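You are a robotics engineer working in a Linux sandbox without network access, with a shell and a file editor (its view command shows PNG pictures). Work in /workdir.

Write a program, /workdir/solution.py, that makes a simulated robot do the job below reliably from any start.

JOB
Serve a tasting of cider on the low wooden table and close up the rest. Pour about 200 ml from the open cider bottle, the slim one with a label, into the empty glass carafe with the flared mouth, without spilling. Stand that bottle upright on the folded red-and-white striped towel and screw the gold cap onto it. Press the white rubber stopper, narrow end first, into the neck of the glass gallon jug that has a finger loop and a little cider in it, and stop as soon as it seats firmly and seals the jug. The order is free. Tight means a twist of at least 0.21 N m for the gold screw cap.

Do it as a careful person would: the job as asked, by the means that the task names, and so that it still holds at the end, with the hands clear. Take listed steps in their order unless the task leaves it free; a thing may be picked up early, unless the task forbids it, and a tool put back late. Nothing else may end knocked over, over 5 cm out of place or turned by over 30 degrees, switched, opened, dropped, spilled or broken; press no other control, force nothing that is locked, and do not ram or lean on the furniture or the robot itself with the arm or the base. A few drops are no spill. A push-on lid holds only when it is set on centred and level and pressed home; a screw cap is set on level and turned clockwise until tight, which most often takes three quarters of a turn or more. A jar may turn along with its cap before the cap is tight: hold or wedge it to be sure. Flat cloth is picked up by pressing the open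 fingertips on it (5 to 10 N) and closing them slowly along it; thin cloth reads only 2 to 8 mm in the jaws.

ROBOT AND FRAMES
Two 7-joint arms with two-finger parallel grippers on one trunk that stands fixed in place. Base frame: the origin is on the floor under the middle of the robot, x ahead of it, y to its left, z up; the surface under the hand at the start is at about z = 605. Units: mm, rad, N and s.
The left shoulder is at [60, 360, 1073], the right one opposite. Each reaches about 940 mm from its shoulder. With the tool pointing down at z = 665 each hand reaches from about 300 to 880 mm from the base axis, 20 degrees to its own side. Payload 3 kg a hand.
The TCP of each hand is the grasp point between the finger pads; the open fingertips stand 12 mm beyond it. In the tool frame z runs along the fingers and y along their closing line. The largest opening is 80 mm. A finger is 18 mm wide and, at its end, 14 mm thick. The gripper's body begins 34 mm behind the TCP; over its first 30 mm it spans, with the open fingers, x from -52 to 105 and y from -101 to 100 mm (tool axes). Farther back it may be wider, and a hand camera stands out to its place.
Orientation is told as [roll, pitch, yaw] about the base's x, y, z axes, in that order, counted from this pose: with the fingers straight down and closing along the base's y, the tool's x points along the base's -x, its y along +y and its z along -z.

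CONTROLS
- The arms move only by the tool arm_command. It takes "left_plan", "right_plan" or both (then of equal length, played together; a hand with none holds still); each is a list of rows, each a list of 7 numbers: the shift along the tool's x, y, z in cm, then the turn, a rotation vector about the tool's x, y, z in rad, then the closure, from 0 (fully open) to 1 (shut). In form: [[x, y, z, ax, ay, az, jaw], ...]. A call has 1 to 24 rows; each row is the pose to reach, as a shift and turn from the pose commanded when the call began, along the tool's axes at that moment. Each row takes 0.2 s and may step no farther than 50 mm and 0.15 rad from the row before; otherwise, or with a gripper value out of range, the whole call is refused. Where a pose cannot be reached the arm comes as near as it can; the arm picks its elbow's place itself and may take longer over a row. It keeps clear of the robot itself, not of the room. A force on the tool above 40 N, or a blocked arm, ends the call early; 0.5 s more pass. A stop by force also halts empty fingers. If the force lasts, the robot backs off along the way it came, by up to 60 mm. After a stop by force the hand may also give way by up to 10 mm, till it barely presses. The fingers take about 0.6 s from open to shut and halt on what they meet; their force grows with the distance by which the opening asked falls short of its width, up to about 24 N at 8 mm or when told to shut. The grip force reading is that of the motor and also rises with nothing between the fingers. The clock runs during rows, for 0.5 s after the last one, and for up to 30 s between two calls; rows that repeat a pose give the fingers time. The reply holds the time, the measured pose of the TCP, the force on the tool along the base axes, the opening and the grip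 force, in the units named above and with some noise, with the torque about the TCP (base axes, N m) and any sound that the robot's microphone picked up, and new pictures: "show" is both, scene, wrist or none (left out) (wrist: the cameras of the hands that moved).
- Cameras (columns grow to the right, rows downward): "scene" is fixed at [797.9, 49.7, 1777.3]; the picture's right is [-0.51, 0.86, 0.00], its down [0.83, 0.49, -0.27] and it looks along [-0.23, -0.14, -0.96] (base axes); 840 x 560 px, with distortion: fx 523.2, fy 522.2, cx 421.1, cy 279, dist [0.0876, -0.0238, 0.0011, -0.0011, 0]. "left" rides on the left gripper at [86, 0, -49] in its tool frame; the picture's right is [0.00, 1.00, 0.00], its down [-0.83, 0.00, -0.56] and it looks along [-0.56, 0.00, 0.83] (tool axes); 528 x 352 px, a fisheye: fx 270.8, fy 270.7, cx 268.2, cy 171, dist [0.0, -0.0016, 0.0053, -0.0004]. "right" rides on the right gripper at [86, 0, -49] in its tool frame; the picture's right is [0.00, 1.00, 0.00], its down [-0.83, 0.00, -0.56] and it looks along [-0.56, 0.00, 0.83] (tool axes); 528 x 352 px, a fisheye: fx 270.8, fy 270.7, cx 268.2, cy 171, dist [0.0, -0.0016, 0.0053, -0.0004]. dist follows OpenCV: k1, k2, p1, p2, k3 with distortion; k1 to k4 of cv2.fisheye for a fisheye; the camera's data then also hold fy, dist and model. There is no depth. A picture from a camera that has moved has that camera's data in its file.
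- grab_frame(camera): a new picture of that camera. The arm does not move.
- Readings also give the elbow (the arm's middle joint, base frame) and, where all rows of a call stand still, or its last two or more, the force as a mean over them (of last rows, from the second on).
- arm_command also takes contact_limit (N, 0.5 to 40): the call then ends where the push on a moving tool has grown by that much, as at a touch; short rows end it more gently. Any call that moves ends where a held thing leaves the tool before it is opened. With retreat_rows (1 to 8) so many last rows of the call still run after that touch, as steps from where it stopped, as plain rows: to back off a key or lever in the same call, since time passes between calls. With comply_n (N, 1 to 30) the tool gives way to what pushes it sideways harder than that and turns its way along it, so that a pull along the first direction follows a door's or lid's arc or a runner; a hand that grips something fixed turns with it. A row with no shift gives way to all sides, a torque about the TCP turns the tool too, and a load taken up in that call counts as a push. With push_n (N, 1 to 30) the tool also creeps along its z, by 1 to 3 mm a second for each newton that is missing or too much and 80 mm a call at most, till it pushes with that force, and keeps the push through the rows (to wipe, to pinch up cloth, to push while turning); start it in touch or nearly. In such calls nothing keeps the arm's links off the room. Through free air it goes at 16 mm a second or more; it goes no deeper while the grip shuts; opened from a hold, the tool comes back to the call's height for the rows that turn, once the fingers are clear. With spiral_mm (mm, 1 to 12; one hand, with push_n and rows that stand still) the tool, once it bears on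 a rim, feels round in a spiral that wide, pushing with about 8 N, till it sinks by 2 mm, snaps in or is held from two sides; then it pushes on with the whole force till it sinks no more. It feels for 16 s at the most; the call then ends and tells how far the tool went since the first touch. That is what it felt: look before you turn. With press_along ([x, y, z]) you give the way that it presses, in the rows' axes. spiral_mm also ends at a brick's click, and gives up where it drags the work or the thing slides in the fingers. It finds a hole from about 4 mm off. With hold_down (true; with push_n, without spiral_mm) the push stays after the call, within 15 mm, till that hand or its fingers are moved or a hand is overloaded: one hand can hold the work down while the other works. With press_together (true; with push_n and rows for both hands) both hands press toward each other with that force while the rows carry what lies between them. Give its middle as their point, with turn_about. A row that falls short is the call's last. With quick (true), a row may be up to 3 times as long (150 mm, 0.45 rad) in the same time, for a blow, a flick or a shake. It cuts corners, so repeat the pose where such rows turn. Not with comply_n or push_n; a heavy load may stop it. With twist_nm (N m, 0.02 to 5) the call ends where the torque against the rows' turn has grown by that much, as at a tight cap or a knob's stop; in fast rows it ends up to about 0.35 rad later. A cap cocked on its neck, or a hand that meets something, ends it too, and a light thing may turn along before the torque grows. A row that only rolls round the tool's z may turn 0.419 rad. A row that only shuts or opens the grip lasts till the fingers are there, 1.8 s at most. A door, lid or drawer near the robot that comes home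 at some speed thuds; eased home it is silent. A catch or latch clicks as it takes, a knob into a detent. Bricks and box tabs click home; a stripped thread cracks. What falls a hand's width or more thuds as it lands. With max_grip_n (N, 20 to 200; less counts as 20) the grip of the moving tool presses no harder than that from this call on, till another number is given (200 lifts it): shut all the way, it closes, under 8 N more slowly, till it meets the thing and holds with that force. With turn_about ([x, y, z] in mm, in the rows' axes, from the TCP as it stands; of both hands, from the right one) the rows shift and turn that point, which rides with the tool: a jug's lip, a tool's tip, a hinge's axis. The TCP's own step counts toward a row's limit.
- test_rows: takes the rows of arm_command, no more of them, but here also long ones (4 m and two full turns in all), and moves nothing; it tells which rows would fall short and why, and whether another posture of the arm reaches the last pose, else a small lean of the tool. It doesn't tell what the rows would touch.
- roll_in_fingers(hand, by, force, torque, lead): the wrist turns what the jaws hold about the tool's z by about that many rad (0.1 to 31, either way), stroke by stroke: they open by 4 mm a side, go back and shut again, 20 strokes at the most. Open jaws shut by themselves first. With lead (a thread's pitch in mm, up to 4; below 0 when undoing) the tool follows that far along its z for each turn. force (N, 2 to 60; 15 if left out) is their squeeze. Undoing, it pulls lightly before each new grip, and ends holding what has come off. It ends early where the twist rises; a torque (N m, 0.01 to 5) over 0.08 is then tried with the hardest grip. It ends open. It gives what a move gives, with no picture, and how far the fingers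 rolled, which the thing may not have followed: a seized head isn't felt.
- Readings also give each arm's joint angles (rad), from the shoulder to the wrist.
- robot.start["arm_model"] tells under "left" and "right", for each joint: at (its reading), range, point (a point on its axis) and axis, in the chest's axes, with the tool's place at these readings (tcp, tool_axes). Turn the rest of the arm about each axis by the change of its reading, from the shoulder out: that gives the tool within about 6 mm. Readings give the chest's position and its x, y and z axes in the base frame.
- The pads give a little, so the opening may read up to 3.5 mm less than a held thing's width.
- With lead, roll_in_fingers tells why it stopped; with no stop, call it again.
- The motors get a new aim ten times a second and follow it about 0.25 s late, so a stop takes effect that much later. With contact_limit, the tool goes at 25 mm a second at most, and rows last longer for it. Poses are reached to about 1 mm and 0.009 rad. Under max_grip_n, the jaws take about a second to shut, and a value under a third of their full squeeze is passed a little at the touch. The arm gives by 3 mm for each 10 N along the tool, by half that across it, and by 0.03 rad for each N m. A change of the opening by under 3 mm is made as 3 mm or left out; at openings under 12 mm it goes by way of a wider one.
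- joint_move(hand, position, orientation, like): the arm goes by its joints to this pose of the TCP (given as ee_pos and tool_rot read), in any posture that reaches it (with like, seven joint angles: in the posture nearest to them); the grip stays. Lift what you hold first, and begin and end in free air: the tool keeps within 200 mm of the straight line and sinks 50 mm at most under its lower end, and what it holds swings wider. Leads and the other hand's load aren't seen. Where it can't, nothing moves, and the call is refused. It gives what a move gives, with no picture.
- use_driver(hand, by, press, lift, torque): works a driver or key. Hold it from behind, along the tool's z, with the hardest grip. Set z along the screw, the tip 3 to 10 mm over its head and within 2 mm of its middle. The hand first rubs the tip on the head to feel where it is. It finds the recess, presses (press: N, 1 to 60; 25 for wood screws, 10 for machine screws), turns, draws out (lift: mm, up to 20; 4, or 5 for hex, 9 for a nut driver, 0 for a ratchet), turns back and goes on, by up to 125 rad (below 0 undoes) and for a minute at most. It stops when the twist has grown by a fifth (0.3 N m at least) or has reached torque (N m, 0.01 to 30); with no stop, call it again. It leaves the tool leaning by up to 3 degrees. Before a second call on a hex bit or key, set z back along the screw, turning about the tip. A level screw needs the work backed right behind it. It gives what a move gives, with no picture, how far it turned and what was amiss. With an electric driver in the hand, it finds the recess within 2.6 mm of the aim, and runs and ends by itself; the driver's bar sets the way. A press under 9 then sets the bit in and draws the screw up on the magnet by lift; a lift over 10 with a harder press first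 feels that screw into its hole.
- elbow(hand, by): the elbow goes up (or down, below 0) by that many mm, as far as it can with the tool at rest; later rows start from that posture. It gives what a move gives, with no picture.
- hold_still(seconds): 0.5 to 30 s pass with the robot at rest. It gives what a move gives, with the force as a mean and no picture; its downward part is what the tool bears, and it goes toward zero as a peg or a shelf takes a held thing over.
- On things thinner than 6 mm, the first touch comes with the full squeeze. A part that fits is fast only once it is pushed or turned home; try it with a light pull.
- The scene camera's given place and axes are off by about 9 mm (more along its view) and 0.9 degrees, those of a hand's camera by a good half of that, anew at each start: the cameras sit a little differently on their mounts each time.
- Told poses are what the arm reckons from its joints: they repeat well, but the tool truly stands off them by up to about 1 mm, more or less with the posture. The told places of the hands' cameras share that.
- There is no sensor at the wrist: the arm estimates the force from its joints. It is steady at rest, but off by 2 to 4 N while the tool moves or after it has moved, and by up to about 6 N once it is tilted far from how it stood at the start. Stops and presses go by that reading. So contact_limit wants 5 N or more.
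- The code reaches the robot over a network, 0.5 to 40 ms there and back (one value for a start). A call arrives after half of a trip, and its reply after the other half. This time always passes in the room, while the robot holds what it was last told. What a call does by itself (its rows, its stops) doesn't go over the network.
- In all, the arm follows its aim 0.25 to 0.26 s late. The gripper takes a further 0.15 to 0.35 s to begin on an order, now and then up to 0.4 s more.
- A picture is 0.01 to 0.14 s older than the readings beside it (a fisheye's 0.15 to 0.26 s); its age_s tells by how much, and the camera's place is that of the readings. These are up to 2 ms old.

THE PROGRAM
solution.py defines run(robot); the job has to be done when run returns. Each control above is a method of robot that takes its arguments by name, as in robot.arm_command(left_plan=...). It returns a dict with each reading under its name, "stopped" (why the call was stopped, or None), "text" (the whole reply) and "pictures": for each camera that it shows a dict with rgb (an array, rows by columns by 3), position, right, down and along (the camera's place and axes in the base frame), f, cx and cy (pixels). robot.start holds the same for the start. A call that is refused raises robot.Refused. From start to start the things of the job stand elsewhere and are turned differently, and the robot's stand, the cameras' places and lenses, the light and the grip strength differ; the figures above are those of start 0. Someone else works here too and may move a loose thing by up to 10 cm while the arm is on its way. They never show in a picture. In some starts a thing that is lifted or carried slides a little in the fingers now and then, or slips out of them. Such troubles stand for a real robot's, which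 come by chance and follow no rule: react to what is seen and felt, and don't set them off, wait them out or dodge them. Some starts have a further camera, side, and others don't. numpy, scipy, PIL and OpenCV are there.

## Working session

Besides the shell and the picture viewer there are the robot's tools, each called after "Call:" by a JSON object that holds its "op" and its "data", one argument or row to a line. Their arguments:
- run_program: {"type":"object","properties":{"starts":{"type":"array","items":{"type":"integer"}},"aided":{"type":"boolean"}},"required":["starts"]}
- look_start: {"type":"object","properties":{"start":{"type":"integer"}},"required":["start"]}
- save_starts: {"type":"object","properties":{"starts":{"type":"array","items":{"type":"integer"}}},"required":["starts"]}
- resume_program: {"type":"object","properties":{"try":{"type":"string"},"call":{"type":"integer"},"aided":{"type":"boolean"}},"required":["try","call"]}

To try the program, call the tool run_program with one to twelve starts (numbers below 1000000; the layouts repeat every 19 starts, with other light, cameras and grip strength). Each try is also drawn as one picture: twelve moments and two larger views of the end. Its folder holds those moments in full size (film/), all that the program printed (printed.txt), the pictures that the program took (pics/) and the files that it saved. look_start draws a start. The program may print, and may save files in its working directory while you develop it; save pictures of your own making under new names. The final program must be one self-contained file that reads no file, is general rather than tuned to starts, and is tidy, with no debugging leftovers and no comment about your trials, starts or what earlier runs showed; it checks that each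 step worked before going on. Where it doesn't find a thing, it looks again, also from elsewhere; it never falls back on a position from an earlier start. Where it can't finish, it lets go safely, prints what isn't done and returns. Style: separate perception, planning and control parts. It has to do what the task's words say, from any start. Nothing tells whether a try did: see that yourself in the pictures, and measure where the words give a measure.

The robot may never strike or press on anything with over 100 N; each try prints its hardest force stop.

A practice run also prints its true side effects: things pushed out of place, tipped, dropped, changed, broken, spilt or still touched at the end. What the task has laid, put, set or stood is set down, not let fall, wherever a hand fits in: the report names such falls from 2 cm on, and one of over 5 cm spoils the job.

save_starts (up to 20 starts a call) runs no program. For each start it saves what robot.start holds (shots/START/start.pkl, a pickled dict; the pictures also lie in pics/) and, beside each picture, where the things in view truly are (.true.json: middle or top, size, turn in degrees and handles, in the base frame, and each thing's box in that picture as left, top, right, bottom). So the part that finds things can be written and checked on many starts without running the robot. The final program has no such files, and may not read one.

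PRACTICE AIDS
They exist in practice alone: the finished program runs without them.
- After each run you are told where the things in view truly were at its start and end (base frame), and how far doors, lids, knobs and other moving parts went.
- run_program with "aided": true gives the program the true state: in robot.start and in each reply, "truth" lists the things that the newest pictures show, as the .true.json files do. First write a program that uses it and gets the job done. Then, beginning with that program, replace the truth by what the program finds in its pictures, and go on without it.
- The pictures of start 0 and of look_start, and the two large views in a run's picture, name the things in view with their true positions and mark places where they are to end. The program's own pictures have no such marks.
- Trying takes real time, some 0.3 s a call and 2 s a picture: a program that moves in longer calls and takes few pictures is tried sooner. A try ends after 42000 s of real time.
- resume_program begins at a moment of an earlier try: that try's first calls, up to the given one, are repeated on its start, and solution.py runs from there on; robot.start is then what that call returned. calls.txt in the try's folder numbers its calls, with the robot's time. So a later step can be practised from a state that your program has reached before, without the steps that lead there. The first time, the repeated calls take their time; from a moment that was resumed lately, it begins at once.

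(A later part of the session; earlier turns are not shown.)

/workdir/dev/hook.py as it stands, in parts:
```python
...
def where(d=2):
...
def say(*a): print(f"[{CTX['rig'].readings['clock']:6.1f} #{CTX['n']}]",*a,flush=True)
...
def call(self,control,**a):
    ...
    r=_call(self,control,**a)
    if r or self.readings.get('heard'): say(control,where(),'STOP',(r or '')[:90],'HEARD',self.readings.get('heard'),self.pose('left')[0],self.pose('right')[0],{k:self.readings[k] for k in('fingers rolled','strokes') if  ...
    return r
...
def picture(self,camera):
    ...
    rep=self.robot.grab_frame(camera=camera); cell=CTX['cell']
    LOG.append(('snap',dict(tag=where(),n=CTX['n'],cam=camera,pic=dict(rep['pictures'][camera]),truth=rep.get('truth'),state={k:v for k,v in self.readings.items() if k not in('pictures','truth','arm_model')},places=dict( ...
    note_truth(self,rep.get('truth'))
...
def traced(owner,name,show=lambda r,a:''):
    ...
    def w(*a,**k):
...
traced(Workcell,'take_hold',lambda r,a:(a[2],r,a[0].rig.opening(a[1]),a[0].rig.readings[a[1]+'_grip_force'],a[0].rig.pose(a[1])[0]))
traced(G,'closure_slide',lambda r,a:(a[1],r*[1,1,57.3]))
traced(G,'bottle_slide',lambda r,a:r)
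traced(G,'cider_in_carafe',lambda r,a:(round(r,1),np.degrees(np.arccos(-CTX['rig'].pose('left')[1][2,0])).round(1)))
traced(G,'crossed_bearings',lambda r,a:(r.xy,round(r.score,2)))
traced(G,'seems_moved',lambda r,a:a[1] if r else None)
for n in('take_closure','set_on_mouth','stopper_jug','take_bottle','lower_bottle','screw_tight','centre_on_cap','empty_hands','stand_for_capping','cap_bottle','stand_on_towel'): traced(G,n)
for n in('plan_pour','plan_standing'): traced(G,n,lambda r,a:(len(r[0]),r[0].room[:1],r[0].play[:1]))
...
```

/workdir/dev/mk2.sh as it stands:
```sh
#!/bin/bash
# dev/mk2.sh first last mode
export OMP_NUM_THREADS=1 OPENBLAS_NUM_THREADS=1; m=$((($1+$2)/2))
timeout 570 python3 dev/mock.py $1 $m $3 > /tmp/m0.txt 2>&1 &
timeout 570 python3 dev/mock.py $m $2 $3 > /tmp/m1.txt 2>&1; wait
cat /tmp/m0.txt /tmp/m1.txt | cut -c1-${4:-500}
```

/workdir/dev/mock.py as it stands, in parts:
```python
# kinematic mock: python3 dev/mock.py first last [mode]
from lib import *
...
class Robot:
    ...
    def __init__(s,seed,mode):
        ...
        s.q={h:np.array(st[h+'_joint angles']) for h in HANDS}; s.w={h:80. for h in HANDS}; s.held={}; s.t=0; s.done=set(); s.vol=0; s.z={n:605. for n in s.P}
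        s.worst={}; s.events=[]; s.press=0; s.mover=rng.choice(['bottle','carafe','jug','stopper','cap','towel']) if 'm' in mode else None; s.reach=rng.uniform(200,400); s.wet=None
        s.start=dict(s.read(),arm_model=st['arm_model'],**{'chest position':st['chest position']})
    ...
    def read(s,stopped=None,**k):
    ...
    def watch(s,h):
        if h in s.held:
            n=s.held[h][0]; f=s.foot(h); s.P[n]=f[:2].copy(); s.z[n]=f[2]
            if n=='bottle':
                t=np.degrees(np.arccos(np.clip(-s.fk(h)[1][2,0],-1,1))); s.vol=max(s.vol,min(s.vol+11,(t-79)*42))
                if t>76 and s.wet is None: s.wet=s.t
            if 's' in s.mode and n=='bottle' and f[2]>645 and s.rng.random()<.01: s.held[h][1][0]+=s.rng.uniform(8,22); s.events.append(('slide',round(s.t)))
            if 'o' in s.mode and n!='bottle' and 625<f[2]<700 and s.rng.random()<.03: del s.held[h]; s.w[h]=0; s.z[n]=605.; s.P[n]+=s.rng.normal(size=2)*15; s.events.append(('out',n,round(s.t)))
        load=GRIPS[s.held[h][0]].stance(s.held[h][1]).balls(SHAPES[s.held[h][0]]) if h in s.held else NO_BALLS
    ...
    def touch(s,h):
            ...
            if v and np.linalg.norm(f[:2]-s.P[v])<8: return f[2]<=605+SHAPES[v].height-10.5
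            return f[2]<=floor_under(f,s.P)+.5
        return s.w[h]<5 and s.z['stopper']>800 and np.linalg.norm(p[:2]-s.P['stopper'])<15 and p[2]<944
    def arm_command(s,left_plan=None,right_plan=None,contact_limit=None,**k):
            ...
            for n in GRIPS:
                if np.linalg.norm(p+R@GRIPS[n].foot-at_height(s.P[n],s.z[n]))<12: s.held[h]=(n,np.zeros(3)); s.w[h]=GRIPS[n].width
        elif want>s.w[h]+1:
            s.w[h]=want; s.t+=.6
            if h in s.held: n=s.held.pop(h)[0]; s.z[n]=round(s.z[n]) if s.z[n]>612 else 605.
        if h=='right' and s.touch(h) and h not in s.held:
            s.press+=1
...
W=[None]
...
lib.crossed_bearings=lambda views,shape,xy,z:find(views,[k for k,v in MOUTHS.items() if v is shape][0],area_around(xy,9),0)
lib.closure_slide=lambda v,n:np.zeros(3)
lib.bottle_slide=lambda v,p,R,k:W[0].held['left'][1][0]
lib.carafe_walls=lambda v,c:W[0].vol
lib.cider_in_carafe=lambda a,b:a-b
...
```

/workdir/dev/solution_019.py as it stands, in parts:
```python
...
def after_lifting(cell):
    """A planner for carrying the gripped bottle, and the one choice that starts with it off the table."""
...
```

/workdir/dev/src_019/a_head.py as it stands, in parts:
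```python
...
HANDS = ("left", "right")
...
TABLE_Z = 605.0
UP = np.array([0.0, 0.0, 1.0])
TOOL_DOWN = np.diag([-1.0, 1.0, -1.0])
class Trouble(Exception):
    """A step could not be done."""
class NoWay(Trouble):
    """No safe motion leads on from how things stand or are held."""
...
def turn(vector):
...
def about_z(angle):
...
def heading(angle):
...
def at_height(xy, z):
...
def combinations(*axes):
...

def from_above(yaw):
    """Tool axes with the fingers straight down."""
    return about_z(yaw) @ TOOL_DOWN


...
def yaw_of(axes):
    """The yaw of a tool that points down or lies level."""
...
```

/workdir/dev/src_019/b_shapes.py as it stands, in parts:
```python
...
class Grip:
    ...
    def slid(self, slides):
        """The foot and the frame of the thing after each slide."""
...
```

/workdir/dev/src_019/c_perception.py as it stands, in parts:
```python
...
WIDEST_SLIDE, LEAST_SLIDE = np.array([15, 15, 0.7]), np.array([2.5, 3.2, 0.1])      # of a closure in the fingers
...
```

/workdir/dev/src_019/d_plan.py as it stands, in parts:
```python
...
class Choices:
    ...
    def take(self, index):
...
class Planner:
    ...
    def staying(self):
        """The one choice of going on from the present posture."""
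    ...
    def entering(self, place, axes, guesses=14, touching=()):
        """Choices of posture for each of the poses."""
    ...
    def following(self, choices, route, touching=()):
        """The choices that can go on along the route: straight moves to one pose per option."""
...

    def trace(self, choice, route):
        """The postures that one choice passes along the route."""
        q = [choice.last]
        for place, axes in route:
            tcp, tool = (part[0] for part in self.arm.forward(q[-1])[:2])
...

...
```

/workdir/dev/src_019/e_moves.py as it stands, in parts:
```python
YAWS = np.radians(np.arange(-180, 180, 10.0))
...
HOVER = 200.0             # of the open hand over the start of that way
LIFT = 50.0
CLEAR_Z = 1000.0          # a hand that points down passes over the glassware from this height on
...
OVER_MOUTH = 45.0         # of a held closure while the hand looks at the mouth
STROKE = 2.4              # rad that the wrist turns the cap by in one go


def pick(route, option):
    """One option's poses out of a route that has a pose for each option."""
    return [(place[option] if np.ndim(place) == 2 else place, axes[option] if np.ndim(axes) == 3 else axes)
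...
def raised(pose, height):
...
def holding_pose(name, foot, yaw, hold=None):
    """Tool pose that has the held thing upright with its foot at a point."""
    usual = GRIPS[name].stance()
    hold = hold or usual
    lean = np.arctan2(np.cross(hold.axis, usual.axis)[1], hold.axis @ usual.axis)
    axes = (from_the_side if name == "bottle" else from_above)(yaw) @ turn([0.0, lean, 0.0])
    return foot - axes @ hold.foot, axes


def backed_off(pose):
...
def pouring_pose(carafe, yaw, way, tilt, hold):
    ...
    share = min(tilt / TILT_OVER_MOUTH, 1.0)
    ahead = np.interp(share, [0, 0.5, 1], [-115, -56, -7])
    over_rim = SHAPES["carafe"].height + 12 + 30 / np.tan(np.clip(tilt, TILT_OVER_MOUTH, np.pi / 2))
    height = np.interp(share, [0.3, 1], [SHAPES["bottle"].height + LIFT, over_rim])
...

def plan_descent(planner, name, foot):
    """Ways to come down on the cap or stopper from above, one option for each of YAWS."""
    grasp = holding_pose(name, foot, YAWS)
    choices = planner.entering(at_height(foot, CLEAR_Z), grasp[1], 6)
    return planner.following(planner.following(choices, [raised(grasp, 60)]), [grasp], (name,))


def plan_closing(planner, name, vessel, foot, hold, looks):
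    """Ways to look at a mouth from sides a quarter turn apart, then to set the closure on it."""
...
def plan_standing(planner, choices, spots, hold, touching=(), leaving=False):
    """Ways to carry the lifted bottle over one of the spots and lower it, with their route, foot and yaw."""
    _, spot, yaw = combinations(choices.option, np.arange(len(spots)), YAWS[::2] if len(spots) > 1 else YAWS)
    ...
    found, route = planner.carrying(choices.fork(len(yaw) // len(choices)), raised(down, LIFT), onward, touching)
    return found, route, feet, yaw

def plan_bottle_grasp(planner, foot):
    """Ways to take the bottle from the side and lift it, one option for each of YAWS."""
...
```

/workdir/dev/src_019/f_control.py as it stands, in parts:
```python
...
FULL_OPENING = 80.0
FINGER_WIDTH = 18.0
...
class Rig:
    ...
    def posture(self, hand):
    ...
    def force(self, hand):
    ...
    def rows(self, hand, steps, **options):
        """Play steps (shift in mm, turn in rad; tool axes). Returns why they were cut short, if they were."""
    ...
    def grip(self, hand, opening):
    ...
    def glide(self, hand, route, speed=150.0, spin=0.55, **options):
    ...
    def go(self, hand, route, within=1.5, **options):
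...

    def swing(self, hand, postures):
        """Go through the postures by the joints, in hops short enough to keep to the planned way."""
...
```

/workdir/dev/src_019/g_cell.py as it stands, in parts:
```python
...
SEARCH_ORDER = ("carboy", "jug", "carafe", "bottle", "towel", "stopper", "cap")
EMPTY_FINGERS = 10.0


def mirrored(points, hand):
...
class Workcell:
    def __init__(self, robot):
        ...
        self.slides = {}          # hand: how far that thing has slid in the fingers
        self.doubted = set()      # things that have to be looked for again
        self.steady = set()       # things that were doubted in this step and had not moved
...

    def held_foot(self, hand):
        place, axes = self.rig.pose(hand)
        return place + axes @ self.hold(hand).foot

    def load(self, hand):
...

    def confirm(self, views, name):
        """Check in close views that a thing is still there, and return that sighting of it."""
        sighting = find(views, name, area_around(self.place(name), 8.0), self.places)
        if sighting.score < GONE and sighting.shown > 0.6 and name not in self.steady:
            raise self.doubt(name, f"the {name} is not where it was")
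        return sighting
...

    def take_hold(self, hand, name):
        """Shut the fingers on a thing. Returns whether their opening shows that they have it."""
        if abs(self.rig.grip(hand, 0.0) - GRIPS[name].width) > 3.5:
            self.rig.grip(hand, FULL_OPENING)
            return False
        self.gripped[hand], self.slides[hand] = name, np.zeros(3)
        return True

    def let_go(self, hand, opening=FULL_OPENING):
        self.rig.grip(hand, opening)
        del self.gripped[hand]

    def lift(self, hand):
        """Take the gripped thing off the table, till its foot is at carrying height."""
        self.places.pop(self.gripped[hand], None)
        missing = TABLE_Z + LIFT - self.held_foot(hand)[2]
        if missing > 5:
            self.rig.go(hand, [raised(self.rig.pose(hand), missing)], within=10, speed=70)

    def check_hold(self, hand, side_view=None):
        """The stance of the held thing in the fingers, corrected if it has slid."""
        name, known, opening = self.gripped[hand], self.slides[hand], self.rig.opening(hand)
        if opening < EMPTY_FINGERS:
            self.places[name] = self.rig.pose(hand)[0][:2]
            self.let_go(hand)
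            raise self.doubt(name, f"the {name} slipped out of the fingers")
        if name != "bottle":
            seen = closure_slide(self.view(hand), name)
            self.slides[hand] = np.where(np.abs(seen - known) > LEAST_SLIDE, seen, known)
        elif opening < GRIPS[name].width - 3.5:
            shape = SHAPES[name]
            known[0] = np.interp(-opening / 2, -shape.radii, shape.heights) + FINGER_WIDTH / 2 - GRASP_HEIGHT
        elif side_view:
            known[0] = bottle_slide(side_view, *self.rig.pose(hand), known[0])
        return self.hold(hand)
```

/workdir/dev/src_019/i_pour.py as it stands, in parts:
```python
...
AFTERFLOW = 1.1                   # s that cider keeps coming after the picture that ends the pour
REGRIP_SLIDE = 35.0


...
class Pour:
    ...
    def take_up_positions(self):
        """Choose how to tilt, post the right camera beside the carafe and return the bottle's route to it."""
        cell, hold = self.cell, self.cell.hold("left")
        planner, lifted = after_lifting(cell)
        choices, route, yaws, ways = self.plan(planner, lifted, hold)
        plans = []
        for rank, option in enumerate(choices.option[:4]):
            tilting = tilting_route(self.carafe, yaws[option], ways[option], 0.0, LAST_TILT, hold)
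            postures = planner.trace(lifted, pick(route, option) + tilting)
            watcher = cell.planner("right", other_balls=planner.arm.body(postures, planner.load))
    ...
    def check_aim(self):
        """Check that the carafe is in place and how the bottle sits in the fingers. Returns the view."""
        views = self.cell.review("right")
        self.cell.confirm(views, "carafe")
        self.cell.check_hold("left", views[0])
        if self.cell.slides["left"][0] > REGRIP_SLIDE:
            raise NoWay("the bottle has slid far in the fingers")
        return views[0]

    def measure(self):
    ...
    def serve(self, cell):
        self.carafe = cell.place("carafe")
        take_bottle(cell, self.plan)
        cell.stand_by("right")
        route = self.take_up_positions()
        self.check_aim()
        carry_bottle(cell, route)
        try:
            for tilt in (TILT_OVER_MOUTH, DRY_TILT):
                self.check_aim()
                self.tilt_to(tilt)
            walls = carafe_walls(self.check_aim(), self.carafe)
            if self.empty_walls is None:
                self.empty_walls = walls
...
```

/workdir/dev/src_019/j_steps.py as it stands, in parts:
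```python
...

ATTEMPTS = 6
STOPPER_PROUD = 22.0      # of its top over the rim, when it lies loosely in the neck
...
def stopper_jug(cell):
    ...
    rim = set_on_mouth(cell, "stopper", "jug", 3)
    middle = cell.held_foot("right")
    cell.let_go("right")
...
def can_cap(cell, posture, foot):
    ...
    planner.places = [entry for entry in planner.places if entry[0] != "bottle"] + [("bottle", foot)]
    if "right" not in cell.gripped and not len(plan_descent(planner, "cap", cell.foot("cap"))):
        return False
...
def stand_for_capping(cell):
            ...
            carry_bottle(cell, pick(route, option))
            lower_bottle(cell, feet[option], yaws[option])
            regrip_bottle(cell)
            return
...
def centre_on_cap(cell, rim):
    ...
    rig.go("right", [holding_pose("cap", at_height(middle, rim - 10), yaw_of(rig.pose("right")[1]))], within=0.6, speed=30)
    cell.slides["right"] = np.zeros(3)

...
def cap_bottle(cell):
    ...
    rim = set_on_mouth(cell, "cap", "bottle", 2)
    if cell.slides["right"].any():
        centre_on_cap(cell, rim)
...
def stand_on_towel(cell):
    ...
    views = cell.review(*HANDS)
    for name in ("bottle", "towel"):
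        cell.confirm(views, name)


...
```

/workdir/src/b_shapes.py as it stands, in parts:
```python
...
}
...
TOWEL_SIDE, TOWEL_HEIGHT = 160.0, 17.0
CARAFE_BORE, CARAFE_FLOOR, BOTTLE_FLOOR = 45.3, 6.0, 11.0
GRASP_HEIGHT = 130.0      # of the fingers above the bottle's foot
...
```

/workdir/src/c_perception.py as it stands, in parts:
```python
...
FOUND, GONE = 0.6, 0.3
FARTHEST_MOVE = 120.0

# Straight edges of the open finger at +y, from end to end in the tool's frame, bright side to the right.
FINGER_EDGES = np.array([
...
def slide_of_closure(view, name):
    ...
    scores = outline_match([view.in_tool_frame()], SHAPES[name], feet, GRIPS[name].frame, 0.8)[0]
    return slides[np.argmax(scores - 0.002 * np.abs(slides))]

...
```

```bash
cd /workdir && timeout 500 python3 dev/y5.py; grep -h "take_hold\|TRUE hold" runs/019_start1{04,05,07,08,09,10}/printed.txt | grep -v bottle | cut -c1-140 | head -50
```

```text
[ -1.  -9. -10.  -0.  -0.  -0.  -0.  -3.  -2.  -2.  -2.  -2.  -2.  -2.  -2.  -1.  -0.  -0.   3.  -0.   0.  -0.  -1.  -1.  -2.  -3.  -4.  -3.  -2.  -1.   0.  -2.  -1.  -1.  -3.  -3.]
[-8. -1. 10. -2. -2.  2.  1. -2. -4.  2. -2. -2.  6. -1. -7.  1. -2. -3.  1.  2. -1.  2. -1.  8.  1. -2. -5.  1. -4. -4. -2. -1.  8.  1. -1. -2.  1. -0.  4.]
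104 s3 s4 s3 s5 s4 s4 s4 c2 c2 c2 c2 c2 c2
105 s3 s3 s3 s4 s4 s4 s4 c2 c2 c3 c2 c2 c2
106 s2 s2 s1 s2 s2 s2 s3 c2 c1 c1 c2 c2 c1
107 s3 s2 s2 s3 s3 s3 s3 c2 c3 c2 c3 c3 c2
108 s3 s2 s2 s2 s3 s3 s3 c2 c2 c1 c2 c2 c1
109 s3 s3 s1 s2 s3 s3 s3 c2 c2 c2 c1 c1 c1
110 s3(12) s2(12) s3(10) s4(11) s4(10) s4(10) c1 c2 c1 c2 c2 c1
111 s3 s3 s3 s3 s2 s2 s3 s3 s3 s3 s2 s1 s3 s3 s2 c1 c1 c2 c1 c2 c1
112 s3 s2 s3 s3 s3 s3 s3 c2 c2 c2 c2 c2 c1
113 s2 s2 s2 s3 s3 s3 s3 c2 c1 c1 c2 c2 c2
114 s3 s3 s2 s2 s2 s2 s2 c3 c3 c3 c2 c2 c2
115 c2 c2 c1 c1 c1 c1
[  89.9 #49] take_hold ('stopper', True, 37.7, 43.7, array([ 379.6, -181.1,  633.1])) cpu 0.0
[  91.6 #51] TRUE hold stopper [-1.2 -0.8 11.4] tilt 0 z [656.0, 689.0]
[ 107.6 #63] TRUE hold stopper [-0.3  0.8 10.1] tilt 0 z [956.0, 990.0]
[ 245.9 #173] take_hold ('cap', True, 31.6, 44.2, array([400.3, -22.7, 620.1])) cpu 0.0
[ 247.7 #175] TRUE hold cap [-1.1  1.   7.1] tilt 0 z [654.0, 670.0]
[  93.8 #51] take_hold ('stopper', True, 37.4, 34.7, array([429.5, -81.3, 633.4])) cpu 0.0
[  95.5 #53] TRUE hold stopper [-1.  -0.  12.1] tilt 0 z [655.0, 688.0]
[ 251.2 #176] take_hold ('cap', True, 31.5, 35.3, array([449.8,  79.6, 620.3])) cpu 0.0
[ 252.9 #178] TRUE hold cap [-0.2 -0.6  7.4] tilt 0 z [654.0, 670.0]
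[  91.1 #51] take_hold ('stopper', True, 38.8, 29.8, array([ 429.4, -181.3,  632.9])) cpu 0.0
[  92.8 #53] TRUE hold stopper [-0.6 -0.3 11. ] tilt 1 z [655.0, 689.0]
[ 250.1 #176] take_hold ('cap', True, 31.7, 30.0, array([450.3, -19.7, 619.9])) cpu 0.0
[ 251.9 #178] TRUE hold cap [0.3 0.1 7. ] tilt 0 z [654.0, 670.0]
[  91.5 #49] take_hold ('stopper', True, 38.7, 22.6, array([379.4, -80. , 633.2])) cpu 0.0
[  93.2 #51] TRUE hold stopper [-0.   0.2 10.9] tilt 1 z [655.0, 689.0]
[ 254.1 #180] take_hold ('cap', True, 31.5, 23.1, array([401. ,  80.1, 620.1])) cpu 0.0
[ 255.8 #182] TRUE hold cap [ 1.3 -0.2  7.4] tilt 0 z [654.0, 670.0]
[  91.8 #49] take_hold ('stopper', True, 39.1, 23.8, array([ 429.4, -180.4,  633. ])) cpu 0.0
[  93.6 #51] TRUE hold stopper [ 0.   0.4 11. ] tilt 0 z [655.0, 689.0]
[ 239.0 #169] take_hold ('cap', True, 31.9, 24.0, array([450.5, -20.9, 619.4])) cpu 0.0
[ 240.7 #171] TRUE hold cap [-0.3  0.7  6.7] tilt 0 z [655.0, 671.0]
[ 261.7 #188] TRUE hold cap [ 1.4 -0.5  6. ] tilt 0 z [875.0, 891.0]
[  93.0 #50] take_hold ('stopper', True, 37.7, 25.6, array([ 428.7, -130.9,  633.1])) cpu 0.0
[  94.7 #52] TRUE hold stopper [-1.5 -0.3 23.8] tilt 2 z [641.0, 677.0]
[ 101.5 #58] TRUE hold stopper [ 1.7 -0.2 22.1] tilt 0 z [959.0, 993.0]
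[ 193.7 #116] TRUE hold stopper [ 0.3 -0.7 15.5] tilt 25 z [903.0, 956.0]
[ 355.7 #241] take_hold ('cap', True, 32.0, 25.0, array([448.3,  28.1, 618.8])) cpu 0.0
[ 357.4 #243] TRUE hold cap [-2.3 -0.   6. ] tilt 0 z [656.0, 672.0]
```

```bash
cd /workdir && python3 - <<'EOF'
import re
def sub(path, old, new, count=1):
    s=open(path).read()
    assert old in s, (path, old[:60])
    open(path,'w').write(s.replace(old,new,count))

# geometry
sub('src/a_head.py','''def from_above(yaw):
    """Tool axes with the fingers straight down."""
    return about_z(yaw) @ TOOL_DOWN
''','''def from_above(yaw, lean=0.0):
    """Tool axes with the fingers down, the hand leaning toward yaw about their closing line."""
    return about_z(yaw) @ TOOL_DOWN @ turn(np.multiply.outer(lean, [0.0, 1.0, 0.0]))
''')
sub('src/b_shapes.py','CARAFE_BORE, CARAFE_FLOOR, BOTTLE_FLOOR = 45.3, 6.0, 11.0','CARAFE_BORE, CARAFE_FLOOR, BOTTLE_FLOOR = 45.3, 6.0, 12.5')
sub('src/c_perception.py','''FARTHEST_MOVE = 120.0
''','''FARTHEST_MOVE = 120.0
SEEMING_SLIDE = 2.3       # the bevels of a held closure make it look lower by this much
''')
sub('src/c_perception.py','return slides[np.argmax(scores - 0.002 * np.abs(slides))]','return slides[np.argmax(scores - 0.002 * np.abs(slides))] - SEEMING_SLIDE')

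# moves
sub('src/e_moves.py','''    usual = GRIPS[name].stance()
    hold = hold or usual
    lean = np.arctan2(np.cross(hold.axis, usual.axis)[1], hold.axis @ usual.axis)
    axes = (from_the_side if name == "bottle" else from_above)(yaw) @ turn([0.0, lean, 0.0])
    return foot - axes @ hold.foot, axes
''','''    axes = (from_the_side if name == "bottle" else from_above)(yaw)
    return foot - axes @ (hold or GRIPS[name].stance()).foot, axes
''')
sub('src/e_moves.py','''[-115, -56, -7])
    over_rim = SHAPES["carafe"].height + 12 + 30 / np.tan''','''[-115, -53, 0])
    over_rim = SHAPES["carafe"].height + 13 + 37 / np.tan''')
sub('src/e_moves.py','''def plan_descent(planner, name, foot):
    """Ways to come down on the cap or stopper from above, one option for each of YAWS."""
    grasp = holding_pose(name, foot, YAWS)
    choices = planner.entering(at_height(foot, CLEAR_Z), grasp[1], 6)
    return planner.following(planner.following(choices, [raised(grasp, 60)]), [grasp], (name,))
''','''def plan_descent(planner, name, poses):
    """Ways to come straight down into each of the poses, at the cap or the stopper."""
    choices = planner.entering(at_height(poses[0], CLEAR_Z), poses[1], 6)
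    return planner.following(planner.following(choices, [raised(poses, 60)]), [poses], (name,))


def righting_grasps(attitude):
    """Poses to grip a tipped closure in, and for each the lean at which it is then set down and how far that turns it."""
    bearings = YAWS if attitude.tilt == np.pi else [attitude.bearing]
    bearing, stroke = combinations(bearings, np.arange(len(RIGHTING_LEANS)))
    first, last = RIGHTING_LEANS[stroke].T
    place = at_height(attitude.middle, max(attitude.middle[2] + 4, TABLE_Z + LOWEST_GRASP))
    return (place, from_above(bearing - np.pi * (last > first), first)), last, np.abs(last - first)
''')
sub('src/e_moves.py','''STROKE = 2.4              # rad that the wrist turns the cap by in one go
''','''STROKE = 2.4              # rad that the wrist turns the cap by in one go
LOWEST_GRASP = 16.5       # of a leaning hand's TCP over the table
# Leans of the hand as it grips a tipped closure and as it sets it down; beyond them it meets the table.
RIGHTING_LEANS = np.array([(-0.38, 1.0), (-0.15, 1.0), (0.85, -0.38)])
''')

# control
sub('src/f_control.py','''    def swing(self, hand, postures):''','''    def lower(self, hand, lowest):
        """Go down till what the hand holds stands firm. A jolt can feign one touch, so it takes two that agree."""
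        touches = [np.inf]
        for _ in range(4):
            place, axes = self.pose(hand)
            if not self.glide(hand, [(at_height(place, lowest), axes)], speed=12, contact_limit=6):
                return False
            touches.append(self.pose(hand)[0][2])
            if touches[-2] - touches[-1] < 6:
                break
        return True

    def swing(self, hand, postures):''')

# cell
sub('src/g_cell.py','''        self.doubted = set()      # things''','''        self.lean = 0.0           # at which the right hand has to set down what it holds
        self.doubted = set()      # things''')
sub('src/g_cell.py','''    def held_foot(self, hand):
        place, axes = self.rig.pose(hand)
        return place + axes @ self.hold(hand).foot
''','''    def held(self, hand):
        """The stance of the gripped thing in the base frame."""
        (place, axes), hold = self.rig.pose(hand), self.hold(hand)
        return Stance(place + axes @ hold.foot, axes @ hold.axis)
''')
sub('src/g_cell.py','''    def confirm(self, views, name):
        """Check in close views that a thing is still there, and return that sighting of it."""
        sighting = find(views, name, area_around(self.place(name), 8.0), self.places)
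        if sighting.score < GONE and sighting.shown > 0.6 and name not in self.steady:
''','''    def confirm(self, views, name, reach=8.0):
        """Check that a thing is still there, and return the best sighting of it within reach."""
        sighting = find(views, name, area_around(self.place(name), reach), self.places)
        gone = sighting.score < GONE or np.linalg.norm(sighting.xy - self.places[name]) > 18
        if gone and sighting.shown > 0.6 and name not in self.steady:
''')
s=open('src/g_cell.py').read()
s=s[:s.index('    def take_hold(self, hand, name):')]+'''    def take_hold(self, hand, name):
        """Shut the fingers on a thing. Returns whether their opening shows that they have it."""
        if abs(self.rig.grip(hand, 0.0) - GRIPS[name].width) > 3.5:
            self.rig.grip(hand, FULL_OPENING)
            return False
        self.gripped[hand], self.slides[hand] = name, 0.0
        return True

    def let_go(self, hand):
        self.rig.grip(hand, FULL_OPENING)
        del self.gripped[hand]

    def lift(self, hand):
        """Raise the gripped thing till its foot is at carrying height. Returns whether nothing upset that."""
        self.places.pop(self.gripped[hand], None)
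        missing = TABLE_Z + LIFT - self.held(hand).foot[2]
        upset = missing > 5 and self.rig.glide(hand, [raised(self.rig.pose(hand), missing)], speed=70)
        self.check_hold(hand)
        return not upset

    def check_hold(self, hand):
        """The stance of the held thing in the fingers, corrected if their opening or camera shows a slide."""
        name, opening = self.gripped[hand], self.rig.opening(hand)
        if opening < EMPTY_FINGERS:
            self.places[name] = self.rig.pose(hand)[0][:2]
            self.let_go(hand)
            raise self.doubt(name, f"the {name} slipped out of the fingers")
        if name != "bottle":
            seen = slide_of_closure(self.view(hand), name)
            if abs(seen - self.slides[hand]) > LEAST_SLIDE:
                self.slides[hand] = seen
        elif opening < GRIPS[name].width - 3.5:
            shape = SHAPES[name]
            self.slides[hand] = np.interp(-opening / 2, -shape.radii, shape.heights) + FINGER_WIDTH / 2 - GRASP_HEIGHT
        return self.hold(hand)

    def bottle_slide(self, view):
        """How much farther than is known the carried bottle has slid, by a view of the right camera."""
        stance = self.held("left")
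        view = View(view.picture, view.mount, view.wood, view.balls[len(self.load("left")):])
        return (slide_by_outline if stance.axis[2] > 0.9 else slide_by_cider)(view, stance)


'''
s=s.replace('EMPTY_FINGERS = 10.0\n','EMPTY_FINGERS = 10.0\nLEAST_SLIDE = 3.0         # that a camera can tell\n')
open('src/g_cell.py','w').write(s)
EOF
cat > src/h_job.py <<'EOF'
# ----------------------------------------------------------------------------------------------
# Handling: the right hand works the closures from above, the left hand the bottle from the side
# ----------------------------------------------------------------------------------------------

CARRY = dict(speed=110.0, spin=0.45)
SEATED_DEPTHS = (5.0, 17.0)       # of a closure's foot under the rim
REGRIP_SLIDES = {"stopper": 5.0, "cap": 5.0, "bottle": 18.0}
CLINGING_LOAD = 6.0               # N; less than the bottle weighs


def inspect_closure(cell, name):
    """Come down over the cap or the stopper and see how it rests. Returns that and the hand's yaw."""
    cell.rise("right")
    planner = cell.planner("right")
    yaw = YAWS[cell.enter(planner, "right", plan_descent(planner, name, holding_pose(name, cell.foot(name), YAWS)))]
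    cell.review(*cell.free_hands())
    views = []
    for height in (200, 70):
        cell.rig.go("right", [raised(holding_pose(name, cell.foot(name), yaw), height)], within=4)
        views += cell.review("right")
        cell.confirm(views[-1:], name)
        attitude = closure_attitude(views[-1:], name, cell.foot(name))
        cell.places[name] = attitude.middle[:2]
    return attitude, yaw


def grip_closure(cell, name, grasp):
    cell.rig.go("right", [raised(grasp, 35)], within=0.8)
    if cell.rig.glide("right", [grasp], speed=25, contact_limit=7) or not cell.take_hold("right", name):
        raise cell.doubt(name, f"the fingers missed the {name}")


def grip_tipped_closure(cell, name, attitude):
    """Grip it with the hand leaning one way, so that it turns upright as the hand leans the other way."""
    cell.rise("right")
    planner = cell.planner("right")
    grasps, leans, turns = righting_grasps(attitude)
    option = cell.enter(planner, "right", plan_descent(planner, name, grasps), -200 * turns)
    cell.lean = leans[option]
    grip_closure(cell, name, pick([grasps], option)[0])


def put_closure_down(cell):
    rig, name = cell.rig, cell.gripped["right"]
    cell.rise("right")
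    planner = cell.planner("right")
    for spot in cell.free_spots(rig.pose("right")[0], name):
        hovers = at_height(spot, TABLE_Z + LIFT), from_above(YAWS, cell.lean)
        choices = plan_descent(planner, name, raised(hovers, LOWEST_GRASP - LIFT))
        if len(choices):
            break
    rig.go("right", pick([hovers], cell.enter(planner, "right", choices)), within=4)
    rig.lower("right", TABLE_Z + 8)
    cell.let_go("right")
    cell.places[name] = spot
    rig.go("right", [raised(rig.pose("right"), LIFT)], within=10, speed=60)


def take_closure(cell, name):
    """Get the cap or the stopper into the hand, upright and well gripped."""
    for _ in range(6):
        if "right" in cell.gripped:
            if not cell.lean and cell.slides["right"] < REGRIP_SLIDES[name]:
                return
            put_closure_down(cell)
        attitude, yaw = inspect_closure(cell, name)
        if attitude.tilt:
            grip_tipped_closure(cell, name, attitude)
        else:
            cell.lean = 0.0
            grip_closure(cell, name, holding_pose(name, cell.foot(name), yaw))
        cell.lift("right")
    raise NoWay(f"the {name} could not be gripped well")


def find_rim(cell, name, vessel, looks):
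    """Bring the held closure over the vessel and look at its mouth. Returns the rim's middle and the hand's yaw."""
    foot = cell.foot(vessel)
    cell.rise("right")
    planner = cell.planner("right")
    choices, above = plan_closing(planner, name, vessel, foot, cell.check_hold("right"), looks)
    option, views = cell.enter(planner, "right", choices), []
    for pose in pick(above, option):
        cell.rig.go("right", [pose], within=4, spin=0.7)
        views += cell.review("right")
    mouth = crossed_bearings(views, MOUTHS[vessel], foot[:2], foot[2])
    if mouth.score < FOUND:
        raise cell.doubt(vessel, f"the mouth of the {vessel} was not found")
    return at_height(mouth.xy, foot[2] + SHAPES[vessel].height), YAWS[option]


def set_on_mouth(cell, name, vessel, looks):
    """Lower the held closure till it rests in or on the vessel's mouth. Returns the rim's height."""
    rig = cell.rig
    rim, yaw = find_rim(cell, name, vessel, looks)
    hold, (least, most) = cell.check_hold("right"), SEATED_DEPTHS

    def depth():
        cell.check_hold("right")
        return rim[2] - cell.held("right").foot[2]

    rig.go("right", [holding_pose(name, rim + 10 * UP, yaw, hold)], within=0.6, speed=25, contact_limit=7)
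    touched = rig.glide("right", [holding_pose(name, rim - (most + 3) * UP, yaw, hold)], speed=7, contact_limit=6)
    if touched and depth() < least:
        rig.rows("right", np.zeros((5, 6)), push_n=8, spiral_mm=5)
    reached = depth()
    if not touched or reached > most:
        raise cell.doubt(vessel, f"the {name} went past the mouth of the {vessel}")
    if reached < least:
        raise NoWay(f"the {name} did not find the mouth of the {vessel}")
    return rim[2]


def take_bottle(cell, sequel):
    """Grip the bottle, unless the hand has it already, in a way for which sequel can plan what follows."""
    rig = cell.rig
    if "left" in cell.gripped:
        return
    cell.stand_by("right")
    cell.rise("left")
    planner, carrier = cell.planner("left"), cell.planner("left", lifting="bottle")
    grasps = plan_bottle_grasp(planner, cell.foot("bottle"))
    for first in range(0, min(len(grasps), 48), 8):
        choices = sequel(carrier, grasps.take(slice(first, first + 8)), GRIPS["bottle"].stance())[0]
        if len(choices):
            break
    else:
        raise NoWay("there is no way to take the bottle")
    cell.enter(planner, "left", choices)
    yaw = yaw_of(rig.pose("left")[1])

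    def grasp():
        return holding_pose("bottle", cell.foot("bottle"), yaw)

    for height in (HOVER, 70, 0):
        rig.go("left", [raised(backed_off(grasp()), height)], within=3, speed=100)
        sighting = cell.confirm(cell.review(*HANDS), "bottle")
        if sighting.score > FOUND:
            cell.places["bottle"] = sighting.xy
    rig.go("left", [backed_off(grasp())], within=0.8)
    if rig.glide("left", [grasp()], speed=25, contact_limit=7) or not cell.take_hold("left", "bottle"):
        rig.glide("left", [backed_off(grasp())], speed=60)
        raise cell.doubt("bottle", "the fingers missed the bottle")


def lower_bottle(cell):
    """Lower the carried bottle till it stands, however far it has slid."""
    floor = floor_under(cell.held("left").foot, cell.places)
    if not cell.rig.lower("left", floor + GRASP_HEIGHT - 25):
        raise Trouble("the bottle found nothing to stand on")
    cell.check_hold("left")
    foot = cell.held("left").foot
    cell.slides["left"] += foot[2] - floor
    cell.places["bottle"] = foot[:2]


def regrip_bottle(cell):
    """Let the standing bottle settle on its foot, and grip it again at the usual height."""
    rig = cell.rig
    cell.let_go("left")
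    place, axes = rig.pose("left")
    usual = at_height(place, cell.foot("bottle")[2] + GRASP_HEIGHT)
    if abs(usual[2] - place[2]) > 4:
        rig.go("left", [(usual, axes)], speed=25)
    if not cell.take_hold("left", "bottle"):
        raise cell.doubt("bottle", "the fingers lost the bottle")


def lift_off(cell):
    """Take the gripped bottle off the table. If it slips on the way up, stand it again and grip it anew."""
    for tries in range(4):
        if cell.lift("left") and (tries > 1 or cell.bottle_slide(cell.view("right")) < REGRIP_SLIDES["bottle"]):
            return
        lower_bottle(cell)
        regrip_bottle(cell)
    raise Trouble("the bottle keeps slipping in the fingers")


def ready_to_carry(cell):
    """Have the gripped bottle at carrying height and the other hand out of its way. Returns a planner for it."""
    cell.stand_by("right")
    if cell.carries("left"):
        cell.lift("left")
    else:
        lift_off(cell)
    cell.review("right")
    return cell.planner("left")


def carry_bottle(cell, route):
    cell.rig.go("left", route, within=10, **CARRY)
    cell.check_hold("left")


def leave_bottle(cell):
    """Let go of the standing bottle and draw the hand back, once it is sure that the bottle does not come along."""
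    rig = cell.rig
    grasp = place, axes = rig.pose("left")
    eased = place - 16 * axes[:, 2] - 9 * UP, axes
    cell.let_go("left")
    for _ in range(3):
        rig.glide("left", [eased], speed=15)
        unloaded = rig.force("left")[2]
        rig.glide("left", [raised(eased, 19)], speed=40)
        if unloaded - rig.force("left")[2] < CLINGING_LOAD:
            break
        rig.glide("left", [grasp], speed=15)
        rig.grip("left", 0.0)
        rig.grip("left", FULL_OPENING)
    rig.go("left", [backed_off(grasp)], within=10, speed=60)
    cell.rise("left")


def put_bottle_down(cell):
    planner = ready_to_carry(cell)
    spots = at_height(cell.free_spots(cell.held("left").foot, "bottle"), TABLE_Z)
    choices, route, _ = plan_standing(planner, planner.staying(), spots, cell.hold("left"), leaving=True)
    if not len(choices):
        raise NoWay("there is no place to put the bottle down")
    carry_bottle(cell, pick(route, choices.option[0]))
    lower_bottle(cell)


def empty_hands(cell):
    """Set down whatever the hands hold, and let go of it."""
    if "right" in cell.gripped:
        put_closure_down(cell)
    if cell.carries("left"):
        put_bottle_down(cell)
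    if "left" in cell.gripped:
        leave_bottle(cell)


EOF
python3 - <<'EOF'
def sub(path, old, new, count=1):
    s=open(path).read()
    assert old in s, (path, old[:60])
    open(path,'w').write(s.replace(old,new,count))
sub('/workdir/src/e_moves.py','''and lower it, with their route, foot and yaw."""''','''and lower it, with their route and foot."""''')
sub('/workdir/src/e_moves.py','return found, route, feet, yaw','return found, route, feet')
p='/workdir/src/i_pour.py'
sub(p,'REGRIP_SLIDE = 35.0\n','FARTHEST_SLIDE = 35.0             # of the bottle in the fingers, for pouring\n')
sub(p,'''        cell, hold = self.cell, self.cell.hold("left")
        planner, lifted = after_lifting(cell)
        choices, route, yaws, ways = self.plan(planner, lifted, hold)
''','''        cell = self.cell
        planner, hold = ready_to_carry(cell), cell.hold("left")
        choices, route, yaws, ways = self.plan(planner, planner.staying(), hold)
''')
sub(p,'postures = planner.trace(lifted, pick','postures = planner.trace(pick')
sub('/workdir/src/d_plan.py','''    def trace(self, choice, route):
        """The postures that one choice passes along the route."""
        q = [choice.last]
''','''    def trace(self, route):
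        """The postures that the arm passes along the route."""
        q = [self.posture[None]]
''')
sub(p,'''        views = self.cell.review("right")
        self.cell.confirm(views, "carafe")
        self.cell.check_hold("left", views[0])
        if self.cell.slides["left"][0] > REGRIP_SLIDE:
            raise NoWay("the bottle has slid far in the fingers")
        return views[0]
''','''        cell = self.cell
        view, = cell.review("right")
        cell.confirm([view], "carafe")
        cell.check_hold("left")
        slide = cell.bottle_slide(view) if self.tilt else 0.0
        if abs(slide) > LEAST_SLIDE:
            cell.slides["left"] += slide
        if cell.slides["left"] > FARTHEST_SLIDE:
            raise NoWay("the bottle has slid far in the fingers")
        return view
''')
sub(p,'''        take_bottle(cell, self.plan)
        cell.stand_by("right")
''','''        take_bottle(cell, self.plan)
''')
p='/workdir/src/j_steps.py'
sub(p,'ATTEMPTS = 6','ATTEMPTS = 8')
s=open(p).read().replace('cell.held_foot("right")','cell.held("right").foot'); open(p,'w').write(s)
sub(p,'''not len(plan_descent(planner, "cap", cell.foot("cap"))):''','''not len(plan_descent(planner, "cap", holding_pose("cap", cell.foot("cap"), YAWS))):''')
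sub(p,'''    cell.stand_by("right")
    cell.review("right")
    planner, lifted = after_lifting(cell)
    choices, route, feet, yaws = plan(planner, lifted, cell.hold("left"))
''','''    planner = ready_to_carry(cell)
    choices, route, feet = plan(planner, planner.staying(), cell.hold("left"))
''')
sub(p,'''            lower_bottle(cell, feet[option], yaws[option])
            regrip''','''            lower_bottle(cell)
            regrip''')
sub(p,'cell.slides["right"] = np.zeros(3)','cell.slides["right"] = 0.0')
sub(p,'if cell.slides["right"].any():','if cell.slides["right"]:')
sub(p,'''        cell.stand_by("right")
        cell.review("right")
        choices, route, feet, yaws = plan(*after_lifting(cell), cell.hold("left"))
        if not len(choices):
            raise NoWay("there is no way to take the bottle to the towel")
        option = choices.option[0]
        carry_bottle(cell, pick(route, option))
        cell.review("right")
        lower_bottle(cell, feet[option], yaws[option])
''','''        planner = ready_to_carry(cell)
        choices, route, _ = plan(planner, planner.staying(), cell.hold("left"))
        if not len(choices):
            raise NoWay("there is no way to take the bottle to the towel")
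        carry_bottle(cell, pick(route, choices.option[0]))
        cell.confirm(cell.review("right"), "towel", FARTHEST_MOVE)
        lower_bottle(cell)
''')
sub(p,'''    for name in ("bottle", "towel"):
        cell.confirm(views, name)
''','''    cell.confirm(views, "bottle")
    cell.confirm(views, "towel", FARTHEST_MOVE)
''')
EOF
./mk.sh && python3 -m pyflakes solution.py 2>/dev/null; grep -n "held_foot\|after_lifting\|closure_slide" src/*.py; cat dev/y9.py
```

```text
built
exec(open('dev/lib.py').read())
import os
if not os.path.exists('dev/towel.pkl'):
    D=[]
    for s in range(104,116):
        L=load(f'019_start{s}'); t=None
        for x in L:
            if 'towel' in tr(x): t=np.array(tr(x)['towel']['centre'][:2])
            x['t']=t; x['s']=s
        sv=[x for x in L if 'sweep' in x['tag']]; cal={h:[x['cal'] for x in L if x['cam']==h][-1] for h in HANDS}
        pl=[x for x in L if 'sweep' not in x['tag']][0]['places']
        for x in sv: x['cal']=cal[x['cam']]; x['places']=pl
        D.append(('survey',sv))
        for x in L:
            if x['tag'].startswith('view<review<stand_on_towel') and not (s==106 and x['n']>205): D.append(('hover' if 'bottle' not in x['places'] else 'before' if 'left' in x['gripped'] else 'end',[x]))
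    pickle.dump(D,open('dev/towel.pkl','wb'))
D=pickle.load(open('dev/towel.pkl','rb'))
for kind in ('survey','before','hover','end'):
  out=[]
  for k,xs in D:
    if k!=kind: continue
    vs=[]
    for x in xs:
        b=placed(GRIPS['bottle'].stance().balls(SHAPES['bottle']),*pose(x)) if kind=='hover' else NO_BALLS
        vs.append(xview(x,b))
    x=xs[-1]; T=x['places']; best=find(vs,'towel',TABLE_AREA if kind=='survey' else area_around(T['towel'],120),T)
    off=max(find(vs,'towel',area_around(x['t']+d,3.5),T).score for d in ([40,0],[0,40],[-40,0],[0,-40]))
    out.append((np.linalg.norm(best.xy-x['t']),best.score,off,best.shown))
  out=np.array(out); print(kind); print(out.T)
```

```bash
cd /workdir && python3 - <<'EOF'
def sub(path, old, new, count=1):
    s=open(path).read()
    assert old in s, (path, old[:60])
    open(path,'w').write(s.replace(old,new,count))
p='dev/hook.py'
sub(p,"slides={k:v.copy() for k,v in cell.slides.items()}","slides=dict(cell.slides),lean=cell.lean")
sub(p,"""traced(G,'closure_slide',lambda r,a:(a[1],r*[1,1,57.3]))
traced(G,'bottle_slide',lambda r,a:r)
""","""traced(G,'slide_of_closure',lambda r,a:(a[1],round(r,1)) if abs(r)>2 else None)
traced(Workcell,'bottle_slide',lambda r,a:r)
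traced(G,'closure_attitude',lambda r,a:(a[1],r.middle,np.degrees([r.tilt,r.bearing]).round(),round(float(r.score),2)))
traced(Rig,'lower',lambda r,a:(r,a[0].pose(a[1])[0]))
""")
sub(p,"'lower_bottle','screw_tight'","'lower_bottle','put_closure_down','leave_bottle','screw_tight'")
sub(p,"    if r or self.readings.get('heard'):","    if 'leave_bottle' in where(): say('leave',self.pose('left')[0],self.force('left'),self.opening('left'))\n    if r or self.readings.get('heard'):")
p='dev/mock.py'
sub(p,"s.held[h][1][0]+=s.rng.uniform(8,22)","s.held[h][1]+=s.rng.uniform(8,22)")
sub(p,"s.held[h]=(n,np.zeros(3))","s.held[h]=[n,0.]")
sub(p,"""lib.closure_slide=lambda v,n:np.zeros(3)
lib.bottle_slide=lambda v,p,R,k:W[0].held['left'][1][0]
""","""lib.slide_of_closure=lambda v,n:0.
Workcell.bottle_slide=lambda self,v:W[0].held['left'][1]-self.slides['left']
def att(views,name,foot):
    r=W[0]; t,b=r.tip.get(name,(0.,0.)); sh=SHAPES[name]
    return Attitude(at_height(r.P[name],605+(sh.radii.mean() if 0<t<3 else sh.height/2)),t,b,1)
lib.closure_attitude=att
""")
sub(p,"s.worst={}; s.events=[];","s.tip={n:(rng.choice([1.5,1.5,np.pi]),rng.uniform(0,6.3)) for n in('cap','stopper')} if 't' in mode else {}; s.worst={}; s.events=[];")
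sub(p,"""                if np.linalg.norm(p+R@GRIPS[n].foot-at_height(s.P[n],s.z[n]))<12: s.held[h]=[n,0.]; s.w[h]=GRIPS[n].width
""","""                if np.linalg.norm(p+R@GRIPS[n].foot-at_height(s.P[n],s.z[n]))<12 or (n in s.tip and np.linalg.norm(p-at_height(s.P[n],625))<12):
                    s.held[h]=[n,0.]; s.w[h]=GRIPS[n].width
                    if n in s.tip: t,b=s.tip[n]; s.ax=R.T@(heading(b)*np.sin(t)+UP*np.cos(t))
""")
sub(p,"""            if h in s.held: n=s.held.pop(h)[0]; s.z[n]=round(s.z[n]) if s.z[n]>612 else 605.
""","""            if h in s.held:
                n=s.held.pop(h)[0]; s.z[n]=round(s.z[n]) if s.z[n]>612 else 605.
                if n in s.tip:
                    a=R@s.ax; t=np.arccos(a[2]); s.z[n]=605.; s.P[n]=p[:2]; s.events.append((n,round(np.degrees(t))))
                    if t<.55: del s.tip[n]
                    else: s.tip[n]=(1.5 if t<2.1 else np.pi,np.arctan2(a[1],a[0]))
""")
sub(p,"""            return f[2]<=floor_under(f,s.P)+.5
""","""            return p[2]<626 if n in s.tip else f[2]<=floor_under(f,s.P)+.5
""")
EOF
dev/mk2.sh 0 19 t 330
```

```text
0 BAD t 672 wet 464 cpu 20 [('stopper', 7), 'yaw -80 way -1 off 10 d 278 z 159', ('cap', 101)]  >the right arm has no free way to its work. >the right arm has no free way to its work. >the right arm has no free way to its work. >the right arm has no free way to its work. >the right arm has no free way to its work. >the right arm
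1 BAD t 629 wet 417 cpu 17 [('stopper', 7), 'yaw -100 way -1 off -0 d 278 z 159']  >the right arm has no free way to its work. >the right arm has no free way to its work. >the right arm has no free way to its work. >the right arm has no free way to its work. >the right arm has no free way to its work. >the right arm has no free 
2 BAD t 669 wet 467 cpu 19 [('stopper', 7), 'yaw -120 way -1 off -10 d 387 z 172', ('cap', 101)]  >the right arm has no free way to its work. >the right arm has no free way to its work. >the right arm has no free way to its work. >the right arm has no free way to its work. >the right arm has no free way to its work. >the right a
3 BAD t 671 wet 469 cpu 19 [('stopper', 7), 'yaw -120 way -1 off -20 d 278 z 159', ('cap', 101)]  >the right arm has no free way to its work. >the right arm has no free way to its work. >the right arm has no free way to its work. >the right arm has no free way to its work. >the right arm has no free way to its work. >the right a
4 BAD t 721 wet 470 cpu 20 [('stopper', 101), ('stopper', 20), 'yaw -120 way -1 off -10 d 328 z 165', ('cap', 101)]  >the right arm has no free way to its work. >the right arm has no free way to its work. >the right arm has no free way to its work. >the right arm has no free way to its work. >the right arm has no free way to its
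5 BAD t 749 wet 496 cpu 20 [('stopper', 101), 'yaw -80 way -1 off -20 d 278 z 159', ('cap', 101)]  >the right arm has no free way to its work. >the right arm has no free way to its work. >the right arm has no free way to its work. >the right arm has no free way to its work. >the right arm has no free way to its work. >the right 
6 BAD t 546 wet 396 cpu 19 [('stopper', 15), 'yaw -80 way -1 off 30 d 328 z 165']  >the right arm has no free way to its work. >the right arm has no free way to its work. >the right arm has no free way to its work. >the right arm has no free way to its work. >the right arm has no free way to its work. >the right arm has no free 
7 BAD t 663 wet 468 cpu 18 ['yaw -100 way -1 off 30 d 278 z 159', ('cap', 101)]  >the right arm has no free way to its work. >the right arm has no free way to its work. >the right arm has no free way to its work. >the right arm has no free way to its work. >the right arm has no free way to its work. >the right arm has no free wa
8 BAD t 649 wet 448 cpu 18 [('stopper', 15), 'yaw -100 way -1 off -30 d 278 z 159', ('cap', 101)]  >the right arm has no free way to its work. >the right arm has no free way to its work. >the right arm has no free way to its work. >the right arm has no free way to its work. >the right arm has no free way to its work. >the right 
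9 OK  t 442 wet 192 cpu 8 [('stopper', 101), ('stopper', 20), 'yaw -120 way -1 off -20 d 328 z 165', ('cap', 20)] 
10 BAD t 692 wet 447 cpu 20 [('stopper', 101), ('stopper', 7), 'yaw -100 way -1 off -20 d 278 z 159', ('cap', 101)]  >the right arm has no free way to its work. >the right arm has no free way to its work. >the right arm has no free way to its work. >the right arm has no free way to its work. >the right arm has no free way to its
11 BAD t 393 wet 191 cpu 9 ['yaw -80 way -1 off 20 d 328 z 165', ('cap', 20)]  >the right arm has no free way to its work. >the right arm has no free way to its work. >the right arm has no free way to its work. >the right arm has no free way to its work. >the right arm has no free way to its work. >the right arm has no free way 
12 BAD t 618 wet 418 cpu 16 [('stopper', 15), 'yaw -120 way -1 off -20 d 387 z 172']  >the right arm has no free way to its work. >the right arm has no free way to its work. >the right arm has no free way to its work. >the right arm has no free way to its work. >the right arm has no free way to its work. >the right arm has no fr
13 BAD t 753 wet 495 cpu 19 [('stopper', 110), ('stopper', 20), 'yaw -140 way -1 off -10 d 387 z 172', ('cap', 101)]  >the right arm has no free way to its work. >the right arm has no free way to its work. >the right arm has no free way to its work. >the right arm has no free way to its work. >the right arm has no free way to it
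14 BAD t 663 wet 413 cpu 20 [('stopper', 101), 'yaw -80 way -1 off -10 d 387 z 172']  >the right arm has no free way to its work. >the right arm has no free way to its work. >the right arm has no free way to its work. >the right arm has no free way to its work. >the right arm has no free way to its work. >the right arm has no fr
15 BAD t 720 wet 465 cpu 21 [('stopper', 101), ('stopper', 20), 'yaw -80 way -1 off 20 d 278 z 159', ('cap', 101)]  >the right arm has no free way to its work. >the right arm has no free way to its work. >the right arm has no free way to its work. >the right arm has no free way to its work. >the right arm has no free way to its 
16 BAD t 608 wet 415 cpu 19 ['yaw -100 way -1 off -0 d 387 z 172']  >the right arm has no free way to its work. >the right arm has no free way to its work. >the right arm has no free way to its work. >the right arm has no free way to its work. >the right arm has no free way to its work. >the right arm has no free way to its work
17 BAD t 764 wet 512 cpu 18 [('stopper', 101), ('stopper', 7), 'yaw -140 way -1 off -10 d 278 z 159', ('cap', 101)]  >the right arm has no free way to its work. >the right arm has no free way to its work. >the right arm has no free way to its work. >the right arm has no free way to its work. >the right arm has no free way to its
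18 BAD t 671 wet 469 cpu 17 [('stopper', 15), 'yaw -140 way -1 off 10 d 387 z 172', ('cap', 101)]  >the right arm has no free way to its work. >the right arm has no free way to its work. >the right arm has no free way to its work. >the right arm has no free way to its work. >the right arm has no free way to its work. >the right 
```

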